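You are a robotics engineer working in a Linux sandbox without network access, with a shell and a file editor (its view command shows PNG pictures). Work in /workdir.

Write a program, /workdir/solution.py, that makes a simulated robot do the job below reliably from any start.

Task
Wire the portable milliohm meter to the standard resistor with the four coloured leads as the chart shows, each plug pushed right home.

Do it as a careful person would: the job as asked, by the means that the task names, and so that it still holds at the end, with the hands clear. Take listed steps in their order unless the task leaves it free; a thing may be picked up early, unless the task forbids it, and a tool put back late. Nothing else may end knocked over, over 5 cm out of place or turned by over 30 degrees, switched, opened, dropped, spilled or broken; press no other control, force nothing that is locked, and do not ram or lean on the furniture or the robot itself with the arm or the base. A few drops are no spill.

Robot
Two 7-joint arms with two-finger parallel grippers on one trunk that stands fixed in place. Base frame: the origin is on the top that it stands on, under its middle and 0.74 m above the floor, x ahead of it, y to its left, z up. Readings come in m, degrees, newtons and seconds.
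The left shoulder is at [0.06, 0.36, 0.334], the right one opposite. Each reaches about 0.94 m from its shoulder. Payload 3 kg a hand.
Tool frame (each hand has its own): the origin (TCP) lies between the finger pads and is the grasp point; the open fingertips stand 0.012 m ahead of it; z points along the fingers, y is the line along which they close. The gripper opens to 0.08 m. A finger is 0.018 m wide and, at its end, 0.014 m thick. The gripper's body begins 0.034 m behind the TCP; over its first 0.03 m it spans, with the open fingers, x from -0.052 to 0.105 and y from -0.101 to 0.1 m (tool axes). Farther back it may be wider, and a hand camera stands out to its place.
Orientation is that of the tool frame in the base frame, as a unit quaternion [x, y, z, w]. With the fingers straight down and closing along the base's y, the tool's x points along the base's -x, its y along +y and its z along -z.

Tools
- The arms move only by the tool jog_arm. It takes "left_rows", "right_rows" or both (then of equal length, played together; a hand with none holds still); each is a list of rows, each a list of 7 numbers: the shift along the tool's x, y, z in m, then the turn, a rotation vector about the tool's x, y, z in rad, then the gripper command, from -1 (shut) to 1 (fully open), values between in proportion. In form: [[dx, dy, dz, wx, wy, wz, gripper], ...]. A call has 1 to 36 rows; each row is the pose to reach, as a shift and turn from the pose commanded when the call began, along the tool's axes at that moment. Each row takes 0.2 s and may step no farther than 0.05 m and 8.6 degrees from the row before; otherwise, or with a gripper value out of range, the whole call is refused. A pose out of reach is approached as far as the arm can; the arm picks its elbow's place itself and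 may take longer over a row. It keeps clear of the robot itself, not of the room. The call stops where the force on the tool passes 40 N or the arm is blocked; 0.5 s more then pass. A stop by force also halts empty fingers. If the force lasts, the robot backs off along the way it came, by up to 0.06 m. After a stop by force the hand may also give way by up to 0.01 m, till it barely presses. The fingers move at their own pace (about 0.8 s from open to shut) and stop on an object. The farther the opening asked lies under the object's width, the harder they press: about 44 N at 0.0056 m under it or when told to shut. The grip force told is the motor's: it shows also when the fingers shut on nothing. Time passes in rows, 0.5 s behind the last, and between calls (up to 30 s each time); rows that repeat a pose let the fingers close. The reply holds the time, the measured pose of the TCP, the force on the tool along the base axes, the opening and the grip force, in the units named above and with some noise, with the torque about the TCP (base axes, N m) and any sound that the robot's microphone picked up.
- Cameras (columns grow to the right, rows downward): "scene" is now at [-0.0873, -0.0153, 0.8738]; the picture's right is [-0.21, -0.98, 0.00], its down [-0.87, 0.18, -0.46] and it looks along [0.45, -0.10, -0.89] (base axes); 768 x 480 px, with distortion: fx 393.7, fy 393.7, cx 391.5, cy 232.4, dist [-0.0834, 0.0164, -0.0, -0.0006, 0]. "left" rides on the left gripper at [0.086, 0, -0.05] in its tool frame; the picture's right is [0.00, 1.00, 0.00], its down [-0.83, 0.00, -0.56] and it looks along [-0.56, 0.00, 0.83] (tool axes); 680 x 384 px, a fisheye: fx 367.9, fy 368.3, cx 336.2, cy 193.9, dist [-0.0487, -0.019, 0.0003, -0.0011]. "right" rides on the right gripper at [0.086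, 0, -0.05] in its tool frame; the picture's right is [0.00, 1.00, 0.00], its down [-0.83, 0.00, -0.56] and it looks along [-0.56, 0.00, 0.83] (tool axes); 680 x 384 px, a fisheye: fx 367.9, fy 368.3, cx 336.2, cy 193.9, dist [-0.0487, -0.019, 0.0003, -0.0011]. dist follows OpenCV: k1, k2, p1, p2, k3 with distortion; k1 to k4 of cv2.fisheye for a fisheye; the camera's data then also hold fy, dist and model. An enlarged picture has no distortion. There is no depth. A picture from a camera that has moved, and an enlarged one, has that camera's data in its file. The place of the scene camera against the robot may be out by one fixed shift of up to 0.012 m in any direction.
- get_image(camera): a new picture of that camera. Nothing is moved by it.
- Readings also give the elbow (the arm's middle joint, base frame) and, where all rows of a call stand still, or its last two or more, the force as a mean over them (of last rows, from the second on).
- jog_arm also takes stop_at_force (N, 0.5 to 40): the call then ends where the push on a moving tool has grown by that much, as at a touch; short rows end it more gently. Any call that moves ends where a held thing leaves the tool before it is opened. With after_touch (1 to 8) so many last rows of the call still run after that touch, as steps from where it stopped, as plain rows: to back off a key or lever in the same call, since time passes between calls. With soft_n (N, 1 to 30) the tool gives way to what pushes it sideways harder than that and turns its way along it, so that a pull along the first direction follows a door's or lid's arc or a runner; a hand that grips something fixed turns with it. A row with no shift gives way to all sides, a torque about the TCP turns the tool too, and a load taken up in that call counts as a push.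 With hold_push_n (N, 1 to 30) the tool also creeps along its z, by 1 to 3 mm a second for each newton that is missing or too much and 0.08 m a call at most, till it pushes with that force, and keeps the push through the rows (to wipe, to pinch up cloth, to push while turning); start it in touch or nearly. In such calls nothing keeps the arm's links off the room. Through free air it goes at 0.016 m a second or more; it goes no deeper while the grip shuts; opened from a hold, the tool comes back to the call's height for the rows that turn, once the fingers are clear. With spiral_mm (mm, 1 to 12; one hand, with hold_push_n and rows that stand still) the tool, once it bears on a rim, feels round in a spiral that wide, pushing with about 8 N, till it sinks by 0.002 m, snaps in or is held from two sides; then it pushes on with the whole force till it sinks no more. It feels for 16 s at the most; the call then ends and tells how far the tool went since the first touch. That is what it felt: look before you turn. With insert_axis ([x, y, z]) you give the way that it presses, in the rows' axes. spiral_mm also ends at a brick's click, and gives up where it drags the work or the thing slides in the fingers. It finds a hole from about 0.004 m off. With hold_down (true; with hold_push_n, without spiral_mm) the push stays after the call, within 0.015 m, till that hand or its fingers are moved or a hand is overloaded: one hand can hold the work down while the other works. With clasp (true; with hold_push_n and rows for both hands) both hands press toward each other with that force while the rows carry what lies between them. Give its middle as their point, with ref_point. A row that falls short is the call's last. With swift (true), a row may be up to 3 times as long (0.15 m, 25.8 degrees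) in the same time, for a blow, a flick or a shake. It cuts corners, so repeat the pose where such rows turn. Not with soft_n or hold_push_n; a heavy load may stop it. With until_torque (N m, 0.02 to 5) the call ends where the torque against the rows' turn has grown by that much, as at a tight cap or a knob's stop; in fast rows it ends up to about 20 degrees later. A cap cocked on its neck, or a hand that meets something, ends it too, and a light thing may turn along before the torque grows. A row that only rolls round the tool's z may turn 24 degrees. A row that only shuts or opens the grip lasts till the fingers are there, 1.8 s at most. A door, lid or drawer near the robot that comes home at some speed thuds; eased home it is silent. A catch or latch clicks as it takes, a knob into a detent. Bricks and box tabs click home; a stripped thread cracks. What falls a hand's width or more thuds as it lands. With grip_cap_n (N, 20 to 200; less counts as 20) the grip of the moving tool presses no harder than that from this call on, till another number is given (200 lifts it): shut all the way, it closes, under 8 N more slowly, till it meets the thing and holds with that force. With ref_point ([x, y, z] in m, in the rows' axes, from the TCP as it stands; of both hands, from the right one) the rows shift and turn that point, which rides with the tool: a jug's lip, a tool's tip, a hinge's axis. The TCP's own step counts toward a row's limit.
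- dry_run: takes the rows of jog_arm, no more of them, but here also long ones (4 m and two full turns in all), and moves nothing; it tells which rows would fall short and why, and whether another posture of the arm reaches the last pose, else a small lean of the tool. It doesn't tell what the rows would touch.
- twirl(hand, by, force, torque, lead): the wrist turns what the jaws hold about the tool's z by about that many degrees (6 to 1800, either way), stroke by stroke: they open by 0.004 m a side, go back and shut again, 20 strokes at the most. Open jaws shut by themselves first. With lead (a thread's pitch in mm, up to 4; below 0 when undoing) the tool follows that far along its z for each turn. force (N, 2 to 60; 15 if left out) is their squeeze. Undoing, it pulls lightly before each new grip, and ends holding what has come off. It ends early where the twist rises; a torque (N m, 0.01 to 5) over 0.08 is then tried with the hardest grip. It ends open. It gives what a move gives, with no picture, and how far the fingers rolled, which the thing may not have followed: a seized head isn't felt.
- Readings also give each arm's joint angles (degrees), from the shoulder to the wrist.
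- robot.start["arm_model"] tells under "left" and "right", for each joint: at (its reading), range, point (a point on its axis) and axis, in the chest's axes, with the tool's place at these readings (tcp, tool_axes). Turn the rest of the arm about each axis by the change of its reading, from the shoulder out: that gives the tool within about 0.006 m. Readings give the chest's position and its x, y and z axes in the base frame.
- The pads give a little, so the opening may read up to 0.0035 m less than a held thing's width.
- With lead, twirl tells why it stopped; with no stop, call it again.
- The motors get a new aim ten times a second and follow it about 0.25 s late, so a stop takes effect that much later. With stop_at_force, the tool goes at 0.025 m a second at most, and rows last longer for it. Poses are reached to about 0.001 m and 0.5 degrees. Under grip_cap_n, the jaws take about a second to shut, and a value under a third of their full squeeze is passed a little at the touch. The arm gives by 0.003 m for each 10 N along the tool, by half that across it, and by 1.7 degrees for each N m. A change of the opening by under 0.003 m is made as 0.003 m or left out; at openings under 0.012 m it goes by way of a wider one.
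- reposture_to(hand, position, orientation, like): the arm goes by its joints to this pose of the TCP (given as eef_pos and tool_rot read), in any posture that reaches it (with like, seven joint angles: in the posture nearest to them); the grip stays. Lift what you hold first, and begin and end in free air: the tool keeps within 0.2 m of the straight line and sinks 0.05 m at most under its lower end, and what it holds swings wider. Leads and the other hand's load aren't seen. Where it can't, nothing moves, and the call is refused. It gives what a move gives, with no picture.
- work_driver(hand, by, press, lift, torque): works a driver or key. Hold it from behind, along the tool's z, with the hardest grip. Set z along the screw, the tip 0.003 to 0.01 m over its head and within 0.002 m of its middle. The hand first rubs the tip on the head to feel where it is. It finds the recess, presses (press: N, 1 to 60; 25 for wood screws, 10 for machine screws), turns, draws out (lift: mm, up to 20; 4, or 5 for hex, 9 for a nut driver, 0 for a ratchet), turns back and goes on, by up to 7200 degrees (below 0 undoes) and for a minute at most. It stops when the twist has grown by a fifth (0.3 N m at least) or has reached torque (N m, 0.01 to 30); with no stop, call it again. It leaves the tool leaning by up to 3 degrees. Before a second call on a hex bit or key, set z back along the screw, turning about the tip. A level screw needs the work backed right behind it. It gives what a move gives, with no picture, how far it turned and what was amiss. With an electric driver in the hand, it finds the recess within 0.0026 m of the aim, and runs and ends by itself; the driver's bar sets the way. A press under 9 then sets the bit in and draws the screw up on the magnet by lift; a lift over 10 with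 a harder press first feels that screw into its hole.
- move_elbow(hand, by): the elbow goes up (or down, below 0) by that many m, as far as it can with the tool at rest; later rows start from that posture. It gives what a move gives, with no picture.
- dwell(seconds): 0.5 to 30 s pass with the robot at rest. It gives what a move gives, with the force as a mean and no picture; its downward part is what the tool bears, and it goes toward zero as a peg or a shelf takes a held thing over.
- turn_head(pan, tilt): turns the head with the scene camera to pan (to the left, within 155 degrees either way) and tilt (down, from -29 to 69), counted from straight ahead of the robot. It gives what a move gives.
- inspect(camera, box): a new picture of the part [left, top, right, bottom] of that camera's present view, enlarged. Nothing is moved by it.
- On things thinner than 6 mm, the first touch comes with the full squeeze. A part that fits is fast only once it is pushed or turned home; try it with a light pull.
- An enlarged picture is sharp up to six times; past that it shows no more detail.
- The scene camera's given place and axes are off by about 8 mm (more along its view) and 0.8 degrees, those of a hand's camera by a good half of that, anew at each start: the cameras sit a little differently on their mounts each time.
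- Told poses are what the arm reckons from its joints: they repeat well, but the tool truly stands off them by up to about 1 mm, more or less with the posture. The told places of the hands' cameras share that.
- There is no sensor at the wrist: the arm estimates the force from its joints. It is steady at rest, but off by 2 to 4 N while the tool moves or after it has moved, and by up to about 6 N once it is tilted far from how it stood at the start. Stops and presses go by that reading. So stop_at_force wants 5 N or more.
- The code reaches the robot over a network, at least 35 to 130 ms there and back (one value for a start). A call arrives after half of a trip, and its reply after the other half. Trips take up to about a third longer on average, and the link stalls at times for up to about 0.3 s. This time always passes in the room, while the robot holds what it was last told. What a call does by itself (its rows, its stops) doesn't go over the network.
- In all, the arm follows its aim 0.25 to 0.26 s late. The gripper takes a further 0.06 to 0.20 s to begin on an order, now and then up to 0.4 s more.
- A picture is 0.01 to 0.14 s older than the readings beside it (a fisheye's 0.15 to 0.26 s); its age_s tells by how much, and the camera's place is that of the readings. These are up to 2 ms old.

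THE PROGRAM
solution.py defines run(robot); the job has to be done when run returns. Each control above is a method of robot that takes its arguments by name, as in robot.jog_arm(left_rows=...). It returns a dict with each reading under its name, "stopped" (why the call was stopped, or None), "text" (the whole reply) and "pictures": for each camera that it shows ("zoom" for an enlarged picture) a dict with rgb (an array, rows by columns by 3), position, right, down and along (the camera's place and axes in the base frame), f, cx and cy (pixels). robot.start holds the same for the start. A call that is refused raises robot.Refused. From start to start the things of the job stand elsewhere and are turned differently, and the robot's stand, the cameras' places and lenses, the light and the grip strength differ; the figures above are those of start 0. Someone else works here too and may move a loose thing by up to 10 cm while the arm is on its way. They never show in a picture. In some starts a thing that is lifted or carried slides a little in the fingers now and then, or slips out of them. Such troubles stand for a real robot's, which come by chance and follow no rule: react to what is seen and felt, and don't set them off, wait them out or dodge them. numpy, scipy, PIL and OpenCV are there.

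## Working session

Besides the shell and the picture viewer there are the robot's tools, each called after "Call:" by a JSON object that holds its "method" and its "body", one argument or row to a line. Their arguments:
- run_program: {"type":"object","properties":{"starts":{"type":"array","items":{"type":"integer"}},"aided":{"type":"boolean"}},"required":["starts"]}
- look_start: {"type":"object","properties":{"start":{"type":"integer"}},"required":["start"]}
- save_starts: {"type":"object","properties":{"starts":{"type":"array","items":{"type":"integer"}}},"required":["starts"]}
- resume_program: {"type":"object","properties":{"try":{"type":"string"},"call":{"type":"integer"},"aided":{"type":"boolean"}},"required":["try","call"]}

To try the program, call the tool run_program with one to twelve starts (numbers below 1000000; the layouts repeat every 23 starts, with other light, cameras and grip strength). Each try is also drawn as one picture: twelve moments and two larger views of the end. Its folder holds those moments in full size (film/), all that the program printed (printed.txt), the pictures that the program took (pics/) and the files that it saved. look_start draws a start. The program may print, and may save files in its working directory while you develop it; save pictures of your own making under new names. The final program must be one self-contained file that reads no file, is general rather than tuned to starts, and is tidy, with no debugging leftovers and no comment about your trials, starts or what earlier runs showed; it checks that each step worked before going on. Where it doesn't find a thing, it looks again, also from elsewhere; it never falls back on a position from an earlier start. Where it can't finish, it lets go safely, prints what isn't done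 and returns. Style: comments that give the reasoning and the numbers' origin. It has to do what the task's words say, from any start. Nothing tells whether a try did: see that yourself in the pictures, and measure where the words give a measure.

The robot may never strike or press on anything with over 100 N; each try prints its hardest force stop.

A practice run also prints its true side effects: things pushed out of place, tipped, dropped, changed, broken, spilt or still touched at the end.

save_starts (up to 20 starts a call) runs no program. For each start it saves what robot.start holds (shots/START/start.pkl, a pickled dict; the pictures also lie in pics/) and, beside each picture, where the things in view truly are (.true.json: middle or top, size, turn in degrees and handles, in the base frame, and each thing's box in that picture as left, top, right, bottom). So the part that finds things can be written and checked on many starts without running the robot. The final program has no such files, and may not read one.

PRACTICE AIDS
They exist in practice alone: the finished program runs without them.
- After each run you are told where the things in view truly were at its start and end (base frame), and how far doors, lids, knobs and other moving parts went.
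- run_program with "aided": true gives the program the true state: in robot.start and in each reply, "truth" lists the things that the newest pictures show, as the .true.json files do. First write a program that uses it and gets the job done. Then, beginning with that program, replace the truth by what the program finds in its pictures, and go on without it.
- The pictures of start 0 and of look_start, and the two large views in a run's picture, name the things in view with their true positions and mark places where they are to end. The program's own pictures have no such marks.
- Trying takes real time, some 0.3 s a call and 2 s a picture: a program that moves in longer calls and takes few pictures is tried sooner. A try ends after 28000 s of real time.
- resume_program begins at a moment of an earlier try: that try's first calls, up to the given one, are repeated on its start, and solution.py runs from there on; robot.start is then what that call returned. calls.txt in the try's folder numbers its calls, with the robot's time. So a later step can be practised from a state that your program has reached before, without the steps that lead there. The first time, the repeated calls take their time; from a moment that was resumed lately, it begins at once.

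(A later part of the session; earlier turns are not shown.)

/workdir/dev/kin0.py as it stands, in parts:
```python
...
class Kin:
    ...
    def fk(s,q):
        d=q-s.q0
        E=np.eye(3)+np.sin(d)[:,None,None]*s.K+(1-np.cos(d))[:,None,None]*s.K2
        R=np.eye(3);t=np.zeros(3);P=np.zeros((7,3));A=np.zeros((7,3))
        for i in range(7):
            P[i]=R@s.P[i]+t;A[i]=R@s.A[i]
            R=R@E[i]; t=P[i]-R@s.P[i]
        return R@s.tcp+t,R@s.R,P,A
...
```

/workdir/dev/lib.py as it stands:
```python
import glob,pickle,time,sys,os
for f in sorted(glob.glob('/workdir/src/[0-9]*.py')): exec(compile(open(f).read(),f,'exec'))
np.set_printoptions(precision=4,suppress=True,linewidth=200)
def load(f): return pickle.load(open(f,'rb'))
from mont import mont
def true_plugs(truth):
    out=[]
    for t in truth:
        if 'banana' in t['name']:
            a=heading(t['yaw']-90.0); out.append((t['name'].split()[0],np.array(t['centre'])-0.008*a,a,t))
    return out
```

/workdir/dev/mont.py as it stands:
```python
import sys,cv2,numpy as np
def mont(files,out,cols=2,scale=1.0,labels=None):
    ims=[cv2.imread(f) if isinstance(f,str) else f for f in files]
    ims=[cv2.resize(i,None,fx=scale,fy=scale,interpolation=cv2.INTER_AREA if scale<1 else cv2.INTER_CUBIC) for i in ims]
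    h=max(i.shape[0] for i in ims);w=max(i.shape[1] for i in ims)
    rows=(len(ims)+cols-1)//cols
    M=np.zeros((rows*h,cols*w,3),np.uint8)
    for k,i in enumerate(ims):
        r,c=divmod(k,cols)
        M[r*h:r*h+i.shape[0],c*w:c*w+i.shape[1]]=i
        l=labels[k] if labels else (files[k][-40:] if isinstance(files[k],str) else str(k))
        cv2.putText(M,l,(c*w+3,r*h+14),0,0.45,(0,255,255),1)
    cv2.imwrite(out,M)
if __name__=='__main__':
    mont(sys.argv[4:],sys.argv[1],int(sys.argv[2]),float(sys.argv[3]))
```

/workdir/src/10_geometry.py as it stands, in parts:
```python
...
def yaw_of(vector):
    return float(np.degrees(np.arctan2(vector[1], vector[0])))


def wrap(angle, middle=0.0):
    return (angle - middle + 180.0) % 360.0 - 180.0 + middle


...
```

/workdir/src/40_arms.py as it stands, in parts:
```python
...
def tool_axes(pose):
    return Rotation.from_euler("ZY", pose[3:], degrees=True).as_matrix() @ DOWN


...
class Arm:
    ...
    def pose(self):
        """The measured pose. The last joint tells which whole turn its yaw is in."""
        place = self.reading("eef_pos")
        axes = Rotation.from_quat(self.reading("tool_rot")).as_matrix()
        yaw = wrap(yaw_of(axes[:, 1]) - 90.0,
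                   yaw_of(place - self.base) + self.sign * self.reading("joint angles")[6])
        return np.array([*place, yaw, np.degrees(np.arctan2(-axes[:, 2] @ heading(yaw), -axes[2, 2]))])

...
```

```bash
cd /workdir && grep -h -B2 'NOT REACHED' runs/009_start{0,6,17}/printed.txt | grep -v '  T ' | cut -c1-260 | uniq | head -50; grep -h 'jog_arm' runs/009_start17/printed.txt | cut -c1-170 | awk 'NR%2==0' | head -70
```

```text
#55 dry_run t=72.5 w=126(0.2) left hand would fall short: row 3, 4, 5 (row 3: joint 4 at its end (1 is at the shoulder); short by 0.032 m and 18.0 degrees; another posture of the arm reaches
NOT REACHED [0.3645 0.3564 0.0105] [   0.3555    0.347     0.0209 -134.       48.    ]
#56 dry_run t=72.5 w=126(0.2) left hand would fall short: row 3, 4, 5 (row 3: joint 4 at its end (1 is at the shoulder); short by 0.032 m and 18.0 degrees; another posture of the arm reaches
NOT REACHED [0.3645 0.3564 0.0105] [   0.3555    0.347     0.0209 -134.       48.    ]
--
#77 dry_run t=89.9 w=151(0.6) right hand would fall short: row 5, 6, 7, 8, 9, 10 (row 5: the arm would meet the robot's body; short by 0.01 m and 9.0 degrees; no clear posture reaches the la
NOT REACHED [ 0.086  -0.5123  0.0074] [   0.0731   -0.5112    0.0179 -185.       48.    ]
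#78 dry_run t=89.9 w=152(0.6) right hand would fall short: row 5, 6, 7, 8, 9, 10 (row 5: the arm would meet the robot's body; short by 0.01 m and 9.0 degrees; no clear posture reaches the la
NOT REACHED [ 0.086  -0.5123  0.0074] [   0.0731   -0.5112    0.0179 -185.       48.    ]
#79 dry_run t=89.9 w=152(0.5) right hand would fall short: row 7 (row 7: joint 2, 4 at its end (1 is at the shoulder); short by 0.026 m and 196.0 degrees; another posture of the arm reaches 
NOT REACHED [ 0.1048 -0.5885  0.006 ] [   0.0931   -0.5942    0.0164 -154.       48.    ]
#80 dry_run t=89.9 w=153(0.5) right hand would fall short: row 7 (row 7: joint 2, 4 at its end (1 is at the shoulder); short by 0.026 m and 196.0 degrees; another posture of the arm reaches 
NOT REACHED [ 0.1048 -0.5885  0.006 ] [   0.0931   -0.5942    0.0164 -154.       48.    ]
--
#113 dry_run t=122.8 w=257(0.2) left hand would fall short: row 3, 4, 5 (row 3: the arm would meet the robot's body; short by 0.017 m and 9.0 degrees; another posture of the arm reaches the la
NOT REACHED [0.285  0.3396 0.006 ] [   0.2801    0.3275    0.0164 -112.       48.    ]
#114 dry_run t=122.8 w=257(0.2) left hand would fall short: row 3, 4, 5 (row 3: the arm would meet the robot's body; short by 0.017 m and 9.0 degrees; another posture of the arm reaches the la
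NOT REACHED [0.285  0.3396 0.006 ] [   0.2801    0.3275    0.0164 -112.       48.    ]
--
#119 dry_run t=125.9 w=261(0.2) right hand would fall short: row 2, 3 (row 2: the arm would meet the robot's body; short by 0.098 m and 0.0 degrees; another posture of the arm reaches the last
NOT REACHED [ 0.151  -0.4394  0.006 ] [ 0.1639 -0.4385  0.0164  4.     48.    ]
#120 dry_run t=125.9 w=261(0.2) right hand would fall short: row 2, 3 (row 2: the arm would meet the robot's body; short by 0.098 m and 0.0 degrees; another posture of the arm reaches the last
NOT REACHED [ 0.151  -0.4394  0.006 ] [ 0.1639 -0.4385  0.0164  4.     48.    ]
--
#137 dry_run t=139.9 w=282(0.2) right hand would fall short: row 3, 4 (row 3: the arm would meet the robot's body; short by 0.092 m and 0.0 degrees; another posture of the arm reaches the last
NOT REACHED [ 0.152  -0.4391  0.006 ] [ 0.165  -0.4394  0.0164 -1.     48.    ]
#138 dry_run t=139.9 w=283(0.2) right hand would fall short: row 3, 4 (row 3: the arm would meet the robot's body; short by 0.092 m and 0.0 degrees; another posture of the arm reaches the last
NOT REACHED [ 0.152  -0.4391  0.006 ] [ 0.165  -0.4394  0.0164 -1.     48.    ]
--
#54 dry_run t=76.3 w=117(0.3) left hand would fall short: row 3, 4, 5 (row 3: the arm would meet the robot's body; short by 0.018 m and 9.0 degrees; another posture of the arm reaches the la
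NOT REACHED [0.3419 0.3581 0.0063] [   0.3352    0.347     0.0167 -121.       48.    ]
#55 dry_run t=76.3 w=117(0.3) left hand would fall short: row 3, 4, 5 (row 3: the arm would meet the robot's body; short by 0.018 m and 9.0 degrees; another posture of the arm reaches the la
NOT REACHED [0.3419 0.3581 0.0063] [   0.3352    0.347     0.0167 -121.       48.    ]
--
#140 dry_run t=173.4 w=300(0.3) left hand would fall short: row 2, 3 (row 2: the arm would meet the robot's body; short by 0.087 m and 0.0 degrees; another posture of the arm reaches the last 
NOT REACHED [0.1976 0.3299 0.006 ] [  0.2035   0.3183   0.0164 -63.      48.    ]
#141 dry_run t=173.4 w=300(0.2) left hand would fall short: row 2, 3 (row 2: the arm would meet the robot's body; short by 0.087 m and 0.0 degrees; another posture of the arm reaches the last 
NOT REACHED [0.1976 0.3299 0.006 ] [  0.2035   0.3183   0.0164 -63.      48.    ]
--
#175 dry_run t=213.4 w=412(0.2) right hand would fall short: row 1, 2, 3 (row 1: the arm would meet the robot's body; short by 0.06 m and 10.0 degrees; another posture of the arm reaches the l
NOT REACHED [ 0.2059 -0.525   0.006 ] [ 0.2122 -0.5136  0.0164 61.     48.    ]
#176 dry_run t=213.4 w=412(0.2) right hand would fall short: row 1, 2, 3 (row 1: the arm would meet the robot's body; short by 0.06 m and 10.0 degrees; another posture of the arm reaches the l
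NOT REACHED [ 0.2059 -0.525   0.006 ] [ 0.2122 -0.5136  0.0164 61.     48.    ]
--
#113 dry_run t=171.8 w=371(0.2) right hand would fall short: row 3, 4, 5 (row 3: the arm would meet the robot's body; short by 0.047 m and 23.0 degrees; another posture of the arm reaches the 
NOT REACHED [ 0.3391 -0.431   0.006 ] [  0.3328  -0.4196   0.0164 119.      48.    ]
#114 dry_run t=171.8 w=371(0.2) right hand would fall short: row 3, 4, 5 (row 3: the arm would meet the robot's body; short by 0.047 m and 23.0 degrees; another posture of the arm reaches the 
NOT REACHED [ 0.3391 -0.431   0.006 ] [  0.3328  -0.4196   0.0164 119.      48.    ]
--
#148 dry_run t=211.5 w=455(0.2) left hand would fall short: row 2, 3, 4 (row 2: joint 2, 4 at its end (1 is at the shoulder); short by 0.015 m and 5.0 degrees; no clear posture reaches the las
#2 jog_arm t=4.7 w=3(1.9) right 10  [0.3224, -0.5697, 0.2808] F [0.4, -0.5, -1.6] w 0.0799 q [-12, -15, -16, 141, -19, 85, -20] 
#5 jog_arm t=12.2 w=11(2.7) left 12  [0.2938, -0.0555, 0.2245] F [0.8, -1.6, 1.2] w 0.0799 q [31, 7, 33, 125, -13, 68, -18] 
#9 jog_arm t=16.9 w=16(1.2) left 5  [0.3552, -0.0495, 0.1988] F [-0.1, -2.7, 0.5] w 0.0799 q [16, 21, 31, 115, 18, 75, -142] 
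#12 jog_arm t=23.6 w=22(2.5) left 13  [0.3435, 0.3795, 0.28] F [0.1, -0.8, 0.5] w 0.0799 q [-37, -24, 33, 146, 7, 89, -13] 
#15 jog_arm t=29.5 w=28(2.4) right 12  [0.2965, -0.041, 0.2249] F [1.4, -0.6, -1.7] w 0.0799 q [30, -8, 28, 142, -8, 62, -29] 
#19 jog_arm t=34.1 w=34(1.2) right 5  [0.3565, -0.0464, 0.1984] F [-0.2, -0.6, -1.9] w 0.0799 q [36, 9, 1, 127, 23, 77, -155] 
#22 jog_arm t=40.7 w=40(2.6) right 13  [0.3239, -0.5706, 0.2812] F [2.6, 0.2, -2.1] w 0.0799 q [-34, -14, 4, 141, -15, 84, -24] 
#28 jog_arm t=44.2 w=45(1.7) left 8  [0.3739, 0.4244, 0.0966] F [-0.3, -1.8, 1.0] w 0.0296 q [-39, 19, 38, 141, -34, 74, -4] 
#32 jog_arm t=46.5 w=49(1.0) left 1  [0.3227, 0.4551, 0.0345] F [-0.7, -2.3, 2.1] w 0.0235 q [-40, 25, 31, 148, -45, 64, 1] 
#34 jog_arm t=49.0 w=52(2.0) left 2  [0.3234, 0.455, 0.0169] F [-0.4, -1.4, 2.9] w 0.0109 q [-38, 28, 29, 146, -48, 64, 4] 
#37 jog_arm t=55.4 w=71(8.9) left 13  [0.2625, 0.0725, 0.2391] F [1.4, -0.3, -2.0] w 0.0109 q [34, -29, 22, 161, 14, 47, -136] 
#41 jog_arm t=58.6 w=81(3.9) left 4  [0.2938, 0.0719, 0.1204] F [0.2, -1.0, 0.1] w 0.0109 q [31, 12, 9, 139, 26, 66, -159] 
#45 jog_arm t=77.2 w=140(52.9) left 2 {'hold_push_n': 12, 'spiral_mm': 5} [0.2932, 0.0666, 0.1127] F [3.0, -0.8, 9.9] w 0.0109 q [30, 13, 10, 139, 26, 64, -158] ['the lef
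#47 jog_arm t=79.3 w=144(2.5) left 2  [0.2903, 0.0667, 0.1119] F [-0.3, -1.1, 1.5] w 0.0221 q [30, 13, 11, 139, 26, 64, -158] 
#51 jog_arm t=84.9 w=149(1.3) left 6  [0.2765, 0.3044, 0.3138] F [-0.5, -1.9, 0.3] w 0.0799 q [-6, -50, 26, 159, 5, 89, -38] 
#58 jog_arm t=90.5 w=156(0.7) left 2  [0.318, 0.4123, 0.0664] F [3.0, -0.7, -0.3] w 0.0299 q [-45, 12, 15, 157, 36, 55, 13] 
#61 jog_arm t=93.2 w=159(1.0) left 4 {'stop_at_force': 8} [0.319, 0.4122, 0.0167] F [1.2, -0.9, -0.4] w 0.0241 q [-47, 23, 17, 154, 36, 47, 10] 
#64 jog_arm t=99.1 w=178(15.5) left 20  [0.305, 0.2191, 0.2398] F [0.2, 0.2, 1.7] w 0.0024 q [0, -44, 32, 167, 25, 62, -19] 
#68 jog_arm t=105.3 w=199(4.6) left 6  [0.2989, -0.1202, 0.1599] F [-0.5, -1.7, 2.4] w 0.0024 q [16, 33, 41, 112, 15, 68, -132] 
#72 jog_arm t=107.7 w=206(2.0) left 1  [0.3044, -0.1208, 0.12] F [2.9, -3.9, 23.9] w 0.0024 q [17, 38, 39, 111, 12, 64, -132] 
#74 jog_arm t=125.6 w=268(56.8) left 2 {'hold_push_n': 12, 'spiral_mm': 5} [0.3119, -0.1215, 0.1217] F [2.4, -1.5, 10.6] w 0.0027 q [16, 38, 40, 111, 12, 64, -133] ['the 
#76 jog_arm t=128.4 w=276(6.7) left 2  [0.3124, -0.1215, 0.1239] F [-1.1, -2.7, 1.0] w 0.0218 q [16, 38, 40, 111, 12, 64, -133] 
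#80 jog_arm t=135.3 w=285(2.2) left 12  [0.3443, 0.3808, 0.2813] F [0.4, -1.6, 0.5] w 0.0218 q [-18, -21, 15, 146, 2, 88, -7] 
#86 jog_arm t=139.0 w=290(1.8) right 9  [0.432, -0.5183, 0.0968] F [1.4, 0.0, -3.7] w 0.0299 q [-22, 22, 12, 130, -37, 72, -18] 
#90 jog_arm t=141.4 w=293(1.0) right 1  [0.383, -0.5524, 0.035] F [2.0, 2.4, -0.1] w 0.0238 q [-26, 27, 9, 136, -46, 63, -12] 
#92 jog_arm t=143.8 w=296(1.7) right 2  [0.3821, -0.5528, 0.0166] F [2.1, -1.4, -1.6] w 0.0109 q [-26, 30, 8, 135, -47, 61, -11] 
#95 jog_arm t=150.3 w=315(9.5) right 13  [0.2677, -0.1985, 0.2416] F [0.4, -1.9, -2.2] w 0.0109 q [74, -62, -43, 172, -40, 67, -112] 
#99 jog_arm t=153.5 w=326(4.1) right 4  [0.2972, -0.197, 0.1205] F [0.2, -0.8, -1.2] w 0.0109 q [116, -40, -100, 150, -22, 67, -134] 
#103 jog_arm t=161.7 w=352(19.9) right 2 {'hold_push_n': 12, 'spiral_mm': 5} [0.2973, -0.2001, 0.1019] F [1.5, 0.6, -1.5] w 0.0109 q [121, -41, -105, 150, -24, 66, -134] 
#105 jog_arm t=164.6 w=361(2.1) right 1  [0.2985, -0.2001, 0.0955] F [3.2, -1.8, 7.6] w 0.0109 q [122, -42, -107, 149, -24, 65, -134] 
#107 jog_arm t=169.9 w=366(2.6) right 16  [0.328, -0.3001, 0.279] F [1.4, 0.4, -2.3] w 0.0221 q [44, -52, -26, 166, -31, 71, -49] 
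#115 jog_arm t=173.9 w=372(1.3) right 6  [0.324, -0.5706, 0.2805] F [1.3, 0.6, -0.8] w 0.0799 q [14, -19, -41, 140, -25, 88, -14] 
#121 jog_arm t=177.9 w=377(2.0) left 7  [0.2896, 0.3538, 0.0967] F [-1.0, -1.6, 0.5] w 0.0299 q [-12, 7, 19, 154, -11, 67, -2] 
#125 jog_arm t=180.2 w=380(1.0) left 1  [0.2336, 0.3728, 0.0343] F [-0.1, -1.3, 1.8] w 0.0241 q [-13, 16, 15, 162, -20, 52, 4] 
#127 jog_arm t=182.7 w=383(1.5) left 2  [0.2342, 0.3727, 0.016] F [-1.1, -2.2, 1.5] w 0.0109 q [-15, 21, 15, 160, -24, 50, 6] 
#130 jog_arm t=189.8 w=403(9.4) left 14  [0.2625, 0.1177, 0.2399] F [0.9, -1.1, 0.2] w 0.0112 q [-2, -57, 56, 163, 49, 67, -166] 
#134 jog_arm t=193.3 w=414(4.1) left 4  [0.2934, 0.1179, 0.1207] F [0.0, -1.8, 0.7] w 0.0109 q [-32, 20, 64, 145, 7, 61, -148] 
#138 jog_arm t=201.1 w=438(18.8) left 2 {'hold_push_n': 12, 'spiral_mm': 5} [0.2906, 0.1183, 0.1026] F [0.6, -2.2, 1.9] w 0.0109 q [-29, 24, 61, 145, 4, 59, -147] ['the l
#140 jog_arm t=204.0 w=447(1.4) left 1  [0.2911, 0.1177, 0.0961] F [0.0, -2.3, 9.2] w 0.0109 q [-28, 26, 59, 145, 3, 58, -146] 
#142 jog_arm t=209.6 w=451(2.4) left 16  [0.3276, 0.2189, 0.2785] F [0.9, -0.8, 1.7] w 0.0221 q [-30, -72, 59, 158, 45, 81, -100] 
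#150 jog_arm t=214.5 w=457(1.7) left 6  [0.3433, 0.3792, 0.2788] F [0.2, -2.2, 1.1] w 0.0799 q [-75, -52, 66, 144, 27, 98, -39] 
#156 jog_arm t=217.8 w=461(1.2) right 7  [0.2827, -0.3983, 0.0963] F [0.1, -0.7, -1.3] w 0.0303 q [25, 7, -27, 155, -7, 66, -8] 
#160 jog_arm t=220.1 w=463(0.8) right 1  [0.2238, -0.4105, 0.0342] F [0.4, -1.0, -0.7] w 0.0241 q [22, 16, -25, 163, -5, 48, -10] 
#162 jog_arm t=222.6 w=466(1.6) right 2  [0.2241, -0.4101, 0.0166] F [0.2, -2.4, 0.6] w 0.0109 q [24, 21, -25, 162, -2, 45, -12] 
#165 jog_arm t=232.0 w=493(8.6) right 14  [0.326, -0.1991, 0.2394] F [1.2, -3.8, -3.0] w 0.0109 q [-81, 84, 114, 161, -66, 92, -98] 
#169 jog_arm t=235.2 w=502(3.7) right 4  [0.3564, -0.1979, 0.1215] F [1.1, -1.3, -0.6] w 0.0109 q [-65, 81, 83, 136, -50, 94, -112] 
#173 jog_arm t=248.9 w=544(34.4) right 2 {'hold_push_n': 12, 'spiral_mm': 5} [0.3575, -0.1987, 0.1002] F [0.2, -2.4, 0.0] w 0.0109 q [-63, 80, 79, 135, -50, 92, -113] ['t
#175 jog_arm t=251.8 w=550(1.3) right 1  [0.3578, -0.1988, 0.0963] F [0.8, -4.7, 10.7] w 0.0109 q [-62, 79, 79, 135, -51, 92, -113] 
#177 jog_arm t=257.1 w=555(2.2) right 16  [0.3296, -0.2978, 0.2776] F [1.5, 1.2, -1.1] w 0.0221 q [-110, 67, 133, 163, -49, 87, -31] 
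#185 jog_arm t=261.1 w=560(1.1) right 6  [0.3238, -0.5703, 0.2802] F [0.2, -0.3, -0.9] w 0.0799 q [-133, 42, 112, 138, -40, 102, 4] 
```

View /workdir/runs/009_start6/film.png

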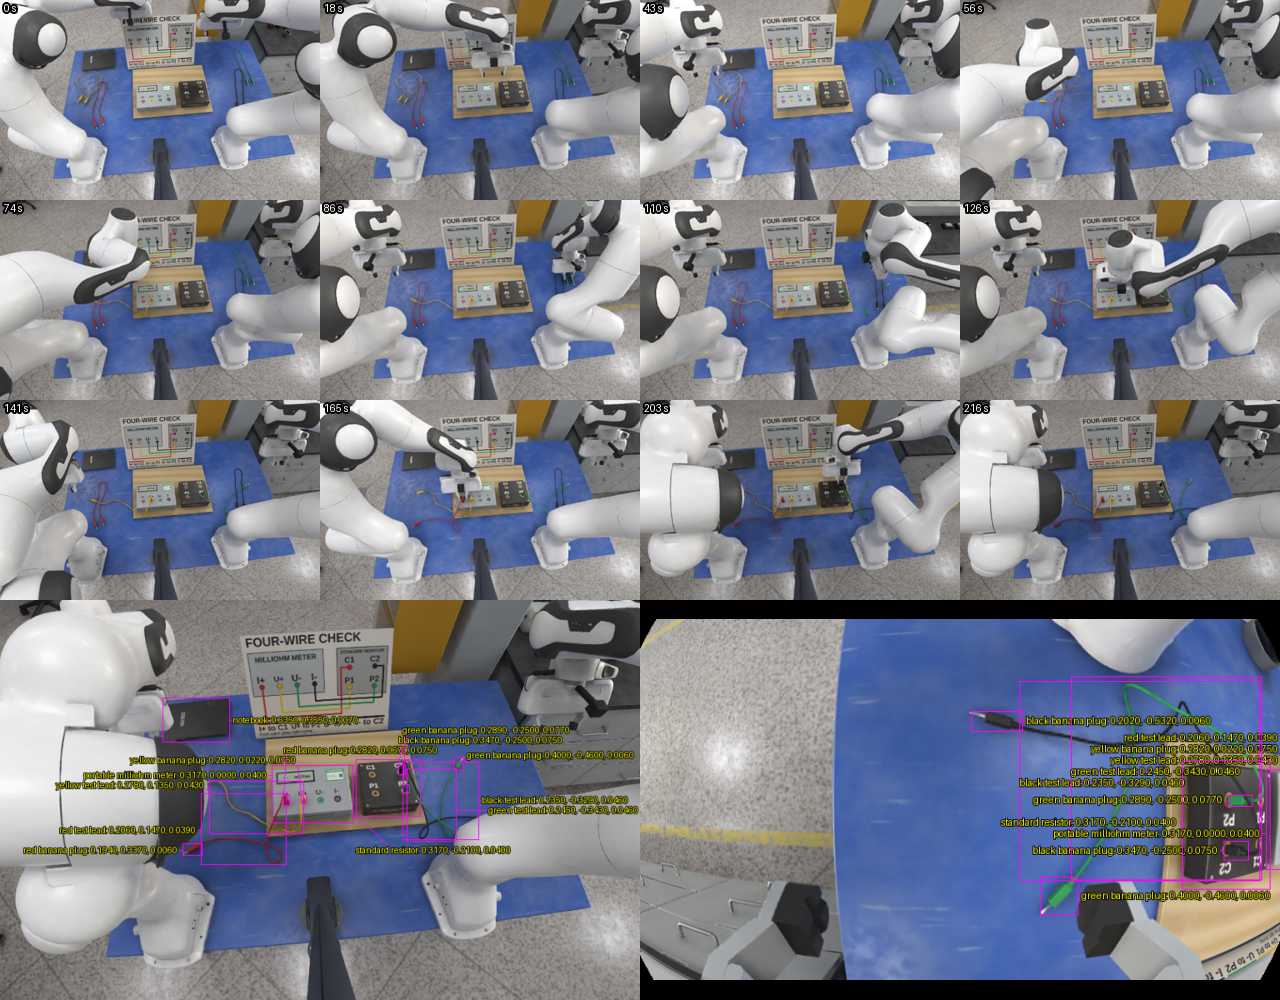

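```bash
cd /workdir/dev && cat > t5.py <<'E'
from lib import *
from kin0 import Kin
from scipy.optimize import minimize
st=load('../shots/0/start.pkl'); K=Kin(st,'left')
S=np.array([0.06,0.36,0.334])
def up_ik(pose):
    # IK with q3 held near 0 (elbow up)
    R=tool_axes(pose);p=pose[:3]
    F=p-0.207*R[:,2]; rad=yaw_of(F-S)
    q=np.radians([-rad,0,0,140,0,60,np.clip(wrap(pose[3]-rad,-45),-200,110)])
    def f(q):
        p1,R1,P,A=K.fk(q); return np.r_[p-p1,0.3*Rotation.from_matrix(R@R1.T).as_rotvec(),0.003*q[2]]
    r=least_squares(f,q,bounds=(K.lim[:,0],K.lim[:,1]),max_nfev=40)
    P=K.fk(r.x)[2]
    return np.degrees(r.x),np.linalg.norm(r.fun[:6]),P[4]
if __name__=='__main__':
  for z,tilt in((0.016,50),(0.066,50),(0.016,0)):
    print('z',z,'tilt',tilt,' cells: q4/q6/Wrho/Wz')
    for r in(0.1,0.15,0.2,0.25,0.3,0.35,0.4,0.45):
        row=[]
        for y in(0,-30,-60,-90,-120,-150,-180)[:7 if tilt else 1]:
            q,e,W=up_ik(np.array([0.06+r,0.36,z,y,tilt]))
            row.append('%3.0f/%3.0f/%3.0f/%3.0f'%(q[3],q[5],1000*np.linalg.norm((W-S)[:2]),1000*W[2]) if e<1e-3 else '      --       ')
        print(r,'\t',' | '.join(row))
E
python3 t5.py; cd ..; python3 dev/mont.py /tmp/m.png 6 0.5 runs/009_start17/x*yellow0_{shut,held,over}.png runs/009_start17/x*black0_{shut,held,over}.png runs/009_start3/x*green1_{shut,held,over}.png runs/009_start6/x*black0_{shut,held,over}.png runs/009_start3/x*red0_{pre,shut}.png
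```

```text
z 0.016 tilt 50  cells: q4/q6/Wrho/WzTraceback (most recent call last):
  File "/workdir/dev/t5.py", line 22, in <module>
    q,e,W=up_ik(np.array([0.06+r,0.36,z,y,tilt]))
          ~~~~~^^^^^^^^^^^^^^^^^^^^^^^^^^^^^^^^^^
  File "/workdir/dev/t5.py", line 13, in up_ik
    r=least_squares(f,q,bounds=(K.lim[:,0],K.lim[:,1]),max_nfev=40)
    return func(*args, **kwargs)
    raise ValueError("Initial guess is outside of provided bounds")
ValueError: Initial guess is outside of provided bounds
```

View /tmp/m.png

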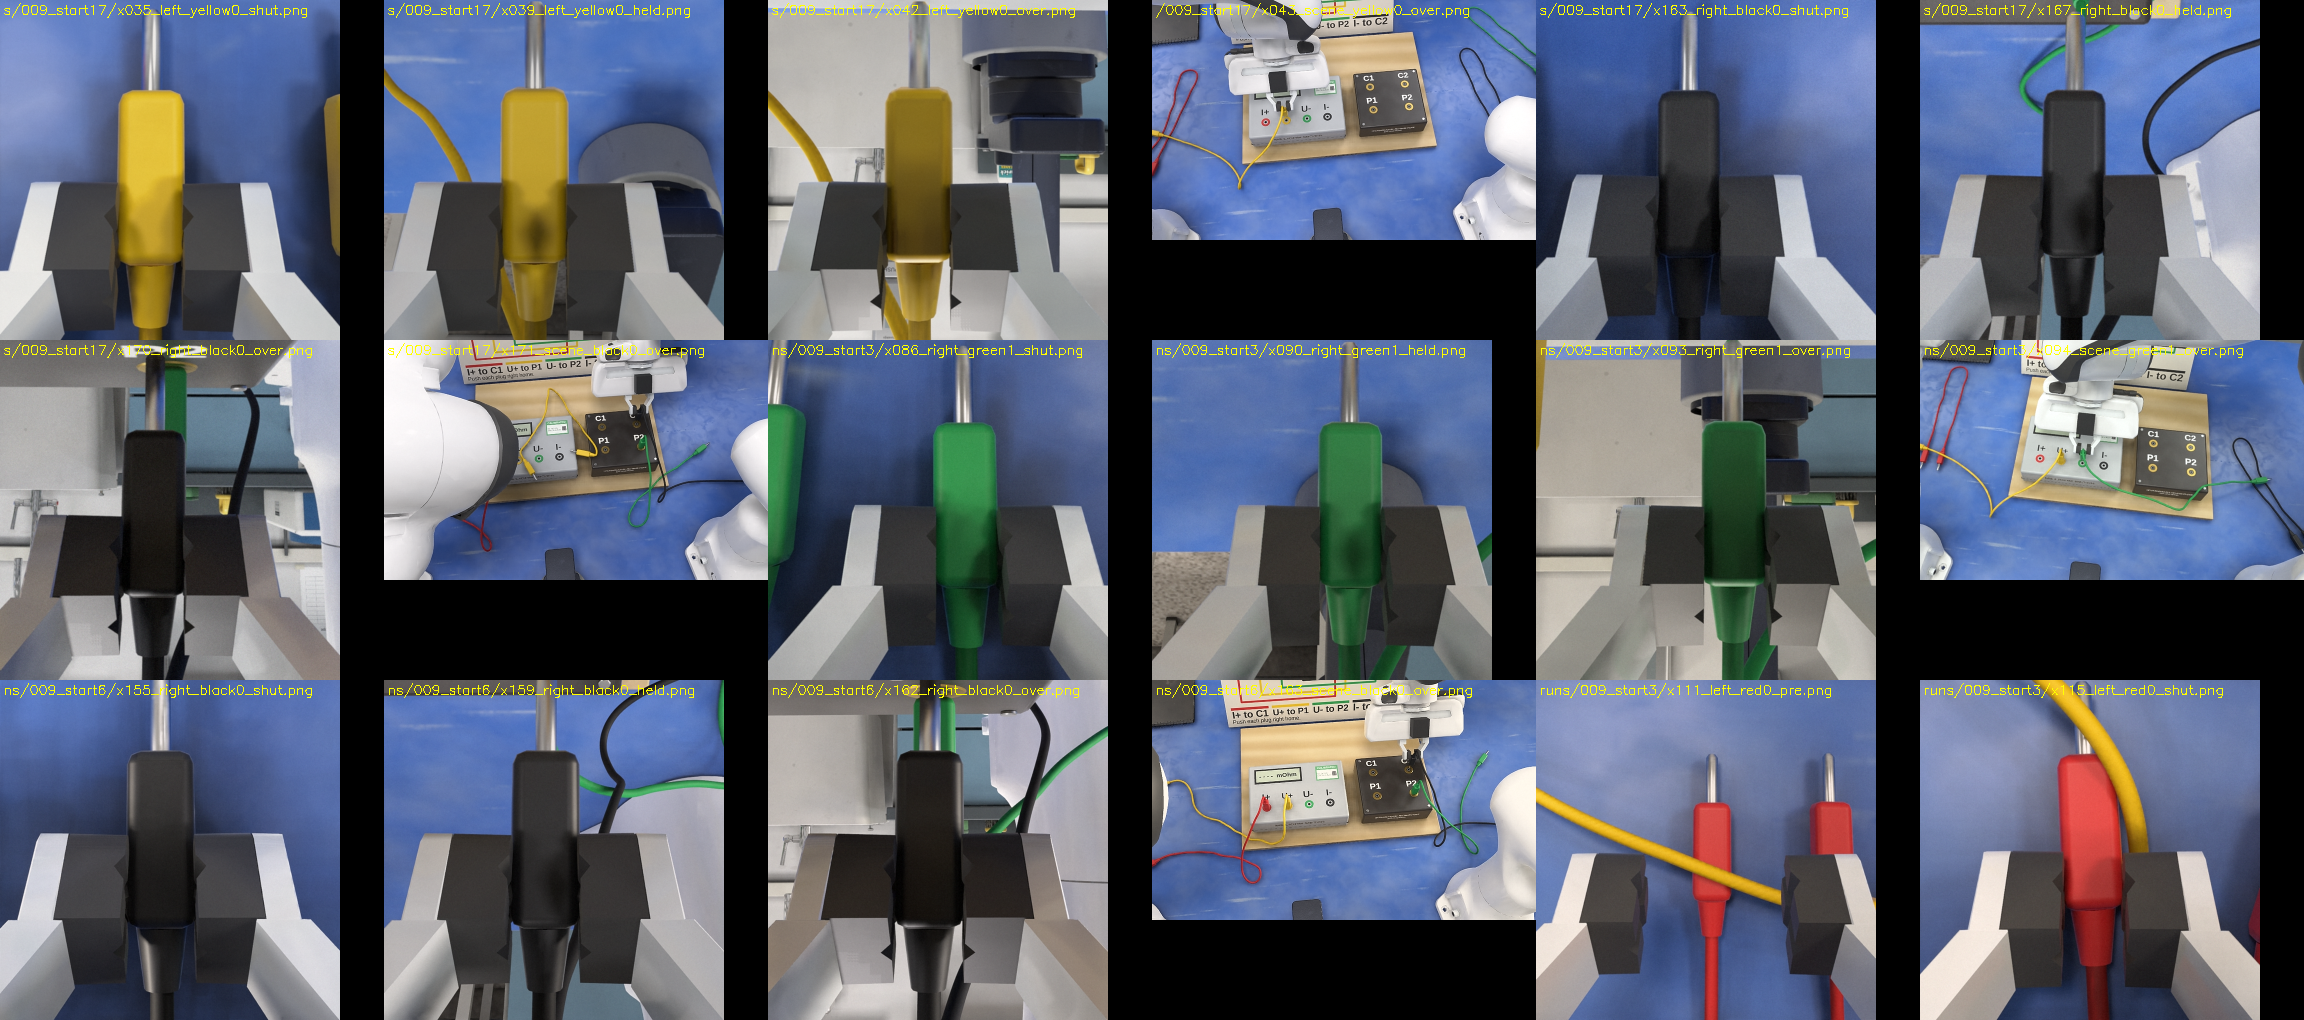

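```bash
cd /workdir/dev && python3 - <<'E'
import pickle
st=pickle.load(open('../shots/0/start.pkl','rb'))
for h in('left','right'): print(st['arm_model'][h]['range'],st['arm_model'][h]['axis'])
E
sed -i 's/    def f(q):/    q=np.clip(q,K.lim[:,0]+.01,K.lim[:,1]-.01)\n    def f(q):/' t5.py; python3 t5.py
```

```text
[[-164.0, 164.0], [-99.0, 99.0], [-164.0, 164.0], [6.0, 174.0], [-164.0, 164.0], [-33.0, 179.0], [-209.0, 119.0]] [[0.0, 0.0, -1.0], [0.2888, 0.9574, 0.0], [0.0539, -0.0163, -0.9984], [0.3719, 0.9283, 0.005], [-0.7806, 0.3098, 0.5429], [0.3683, 0.9297, -0.0011], [-0.001, 0.0016, 1.0]]
[[-164.0, 164.0], [-99.0, 99.0], [-164.0, 164.0], [6.0, 174.0], [-164.0, 164.0], [-33.0, 179.0], [-209.0, 119.0]] [[0.0, 0.0, 1.0], [0.9877, 0.1565, 0.0], [-0.0051, 0.0321, 0.9995], [0.8957, 0.4446, -0.0097], [0.394, -0.8036, -0.4461], [0.8979, 0.4402, 0.0002], [0.0001, 0.0004, -1.0]]
z 0.016 tilt 50  cells: q4/q6/Wrho/Wz
0.1 	 170/ 42/202/216 | 171/ 41/197/216 | 173/ 41/183/216 | 174/ 57/173/210 |       --        | 168/-11/158/143 |       --       
0.15 	 162/ 48/252/216 | 164/ 47/244/216 | 167/ 46/224/216 | 171/ 46/197/215 |       --        | 174/ 13/150/184 | 172/ 11/ 87/125
0.2 	 154/ 53/302/216 | 156/ 52/292/216 | 160/ 50/267/216 | 166/ 48/232/216 | 171/ 51/193/215 | 174/ 35/166/201 |       --       
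0.25 	 145/ 59/352/216 | 148/ 57/341/216 | 153/ 53/310/216 | 160/ 50/270/216 | 166/ 51/228/216 | 173/ 58/181/215 |       --       
0.3 	 136/ 64/402/216 | 139/ 62/389/216 | 145/ 57/354/216 | 153/ 52/310/216 | 160/ 50/265/216 | 167/ 54/223/216 |       --       
0.35 	 126/ 70/452/216 | 129/ 67/437/216 | 137/ 60/399/215 | 146/ 53/350/215 | 154/ 49/305/216 | 160/ 50/267/216 |       --       
0.4 	 116/ 75/502/216 | 119/ 72/486/216 | 128/ 64/444/214 | 138/ 54/391/214 | 147/ 48/345/215 | 153/ 47/312/216 |       --       
0.45 	 104/ 82/552/216 | 108/ 78/535/215 | 118/ 68/490/213 | 130/ 56/433/212 | 139/ 47/385/214 | 144/ 41/360/216 |       --       
z 0.066 tilt 50  cells: q4/q6/Wrho/Wz
0.1 	 174/ 53/202/266 | 174/ 57/201/265 | 171/123/214/253 |       --        |       --        |       --        |       --       
0.15 	 166/ 57/252/266 | 167/ 56/243/266 | 171/ 54/217/266 | 174/134/201/264 |       --        | 170/ -6/162/166 |       --       
0.2 	 157/ 61/302/266 | 159/ 60/291/266 | 164/ 56/261/266 | 171/ 52/218/266 |       --        | 169/  2/184/180 |       --       
0.25 	 148/ 66/352/266 | 150/ 64/339/266 | 156/ 59/305/266 | 164/ 53/258/266 | 173/ 50/210/266 | 166/  9/221/199 |       --       
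0.3 	 138/ 70/402/266 | 141/ 68/388/266 | 148/ 62/350/265 | 157/ 54/299/265 | 166/ 49/250/266 | 172/ 47/214/266 |       --       
0.35 	 128/ 75/452/266 | 132/ 72/437/266 | 140/ 65/395/264 | 150/ 56/341/264 | 159/ 48/292/265 | 164/ 44/259/266 |       --       
0.4 	 118/ 80/502/266 | 121/ 77/486/265 | 131/ 68/441/263 | 142/ 57/384/262 | 151/ 47/333/263 | 156/ 41/305/265 |       --       
0.45 	 106/ 86/552/266 | 110/ 82/534/265 | 121/ 71/487/262 | 133/ 58/427/260 | 143/ 47/375/261 | 148/ 38/351/264 |       --       
z 0.016 tilt 0  cells: q4/q6/Wrho/Wz
0.1 	 174/ 10/181/223
0.15 	 166/  4/232/223
0.2 	 161/  0/262/223
0.25 	 174/-14/181/223
0.3 	 169/ -6/212/223
0.35 	 161/  0/262/223
0.4 	 153/  5/312/223
0.45 	 144/ 11/362/223
```

```bash
cd /workdir && python3 - <<'E'
import cv2,glob,numpy as np
fs=[glob.glob(p)[0] for p in ['runs/009_start17/x*left_yellow0_shut.png','runs/009_start17/x*left_yellow0_over.png','runs/009_start17/x*right_black0_shut.png','runs/009_start17/x*right_black0_over.png','runs/009_start6/x*right_black0_over.png','runs/009_start3/x*right_green1_over.png']]
out=[]
for f in fs:
    im=cv2.imread(f); 
    c=305 if 'start17' in f else (325 if 'start6' in f else 395)
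    im=im[150:680,c-110:c+110]
    im=(255*(im/255.)**0.55).astype(np.uint8)
    out.append(cv2.resize(im,None,fx=1.5,fy=1.5))
cv2.imwrite('/tmp/m.png',np.hstack(out))
E
```

```text
(no output)
```

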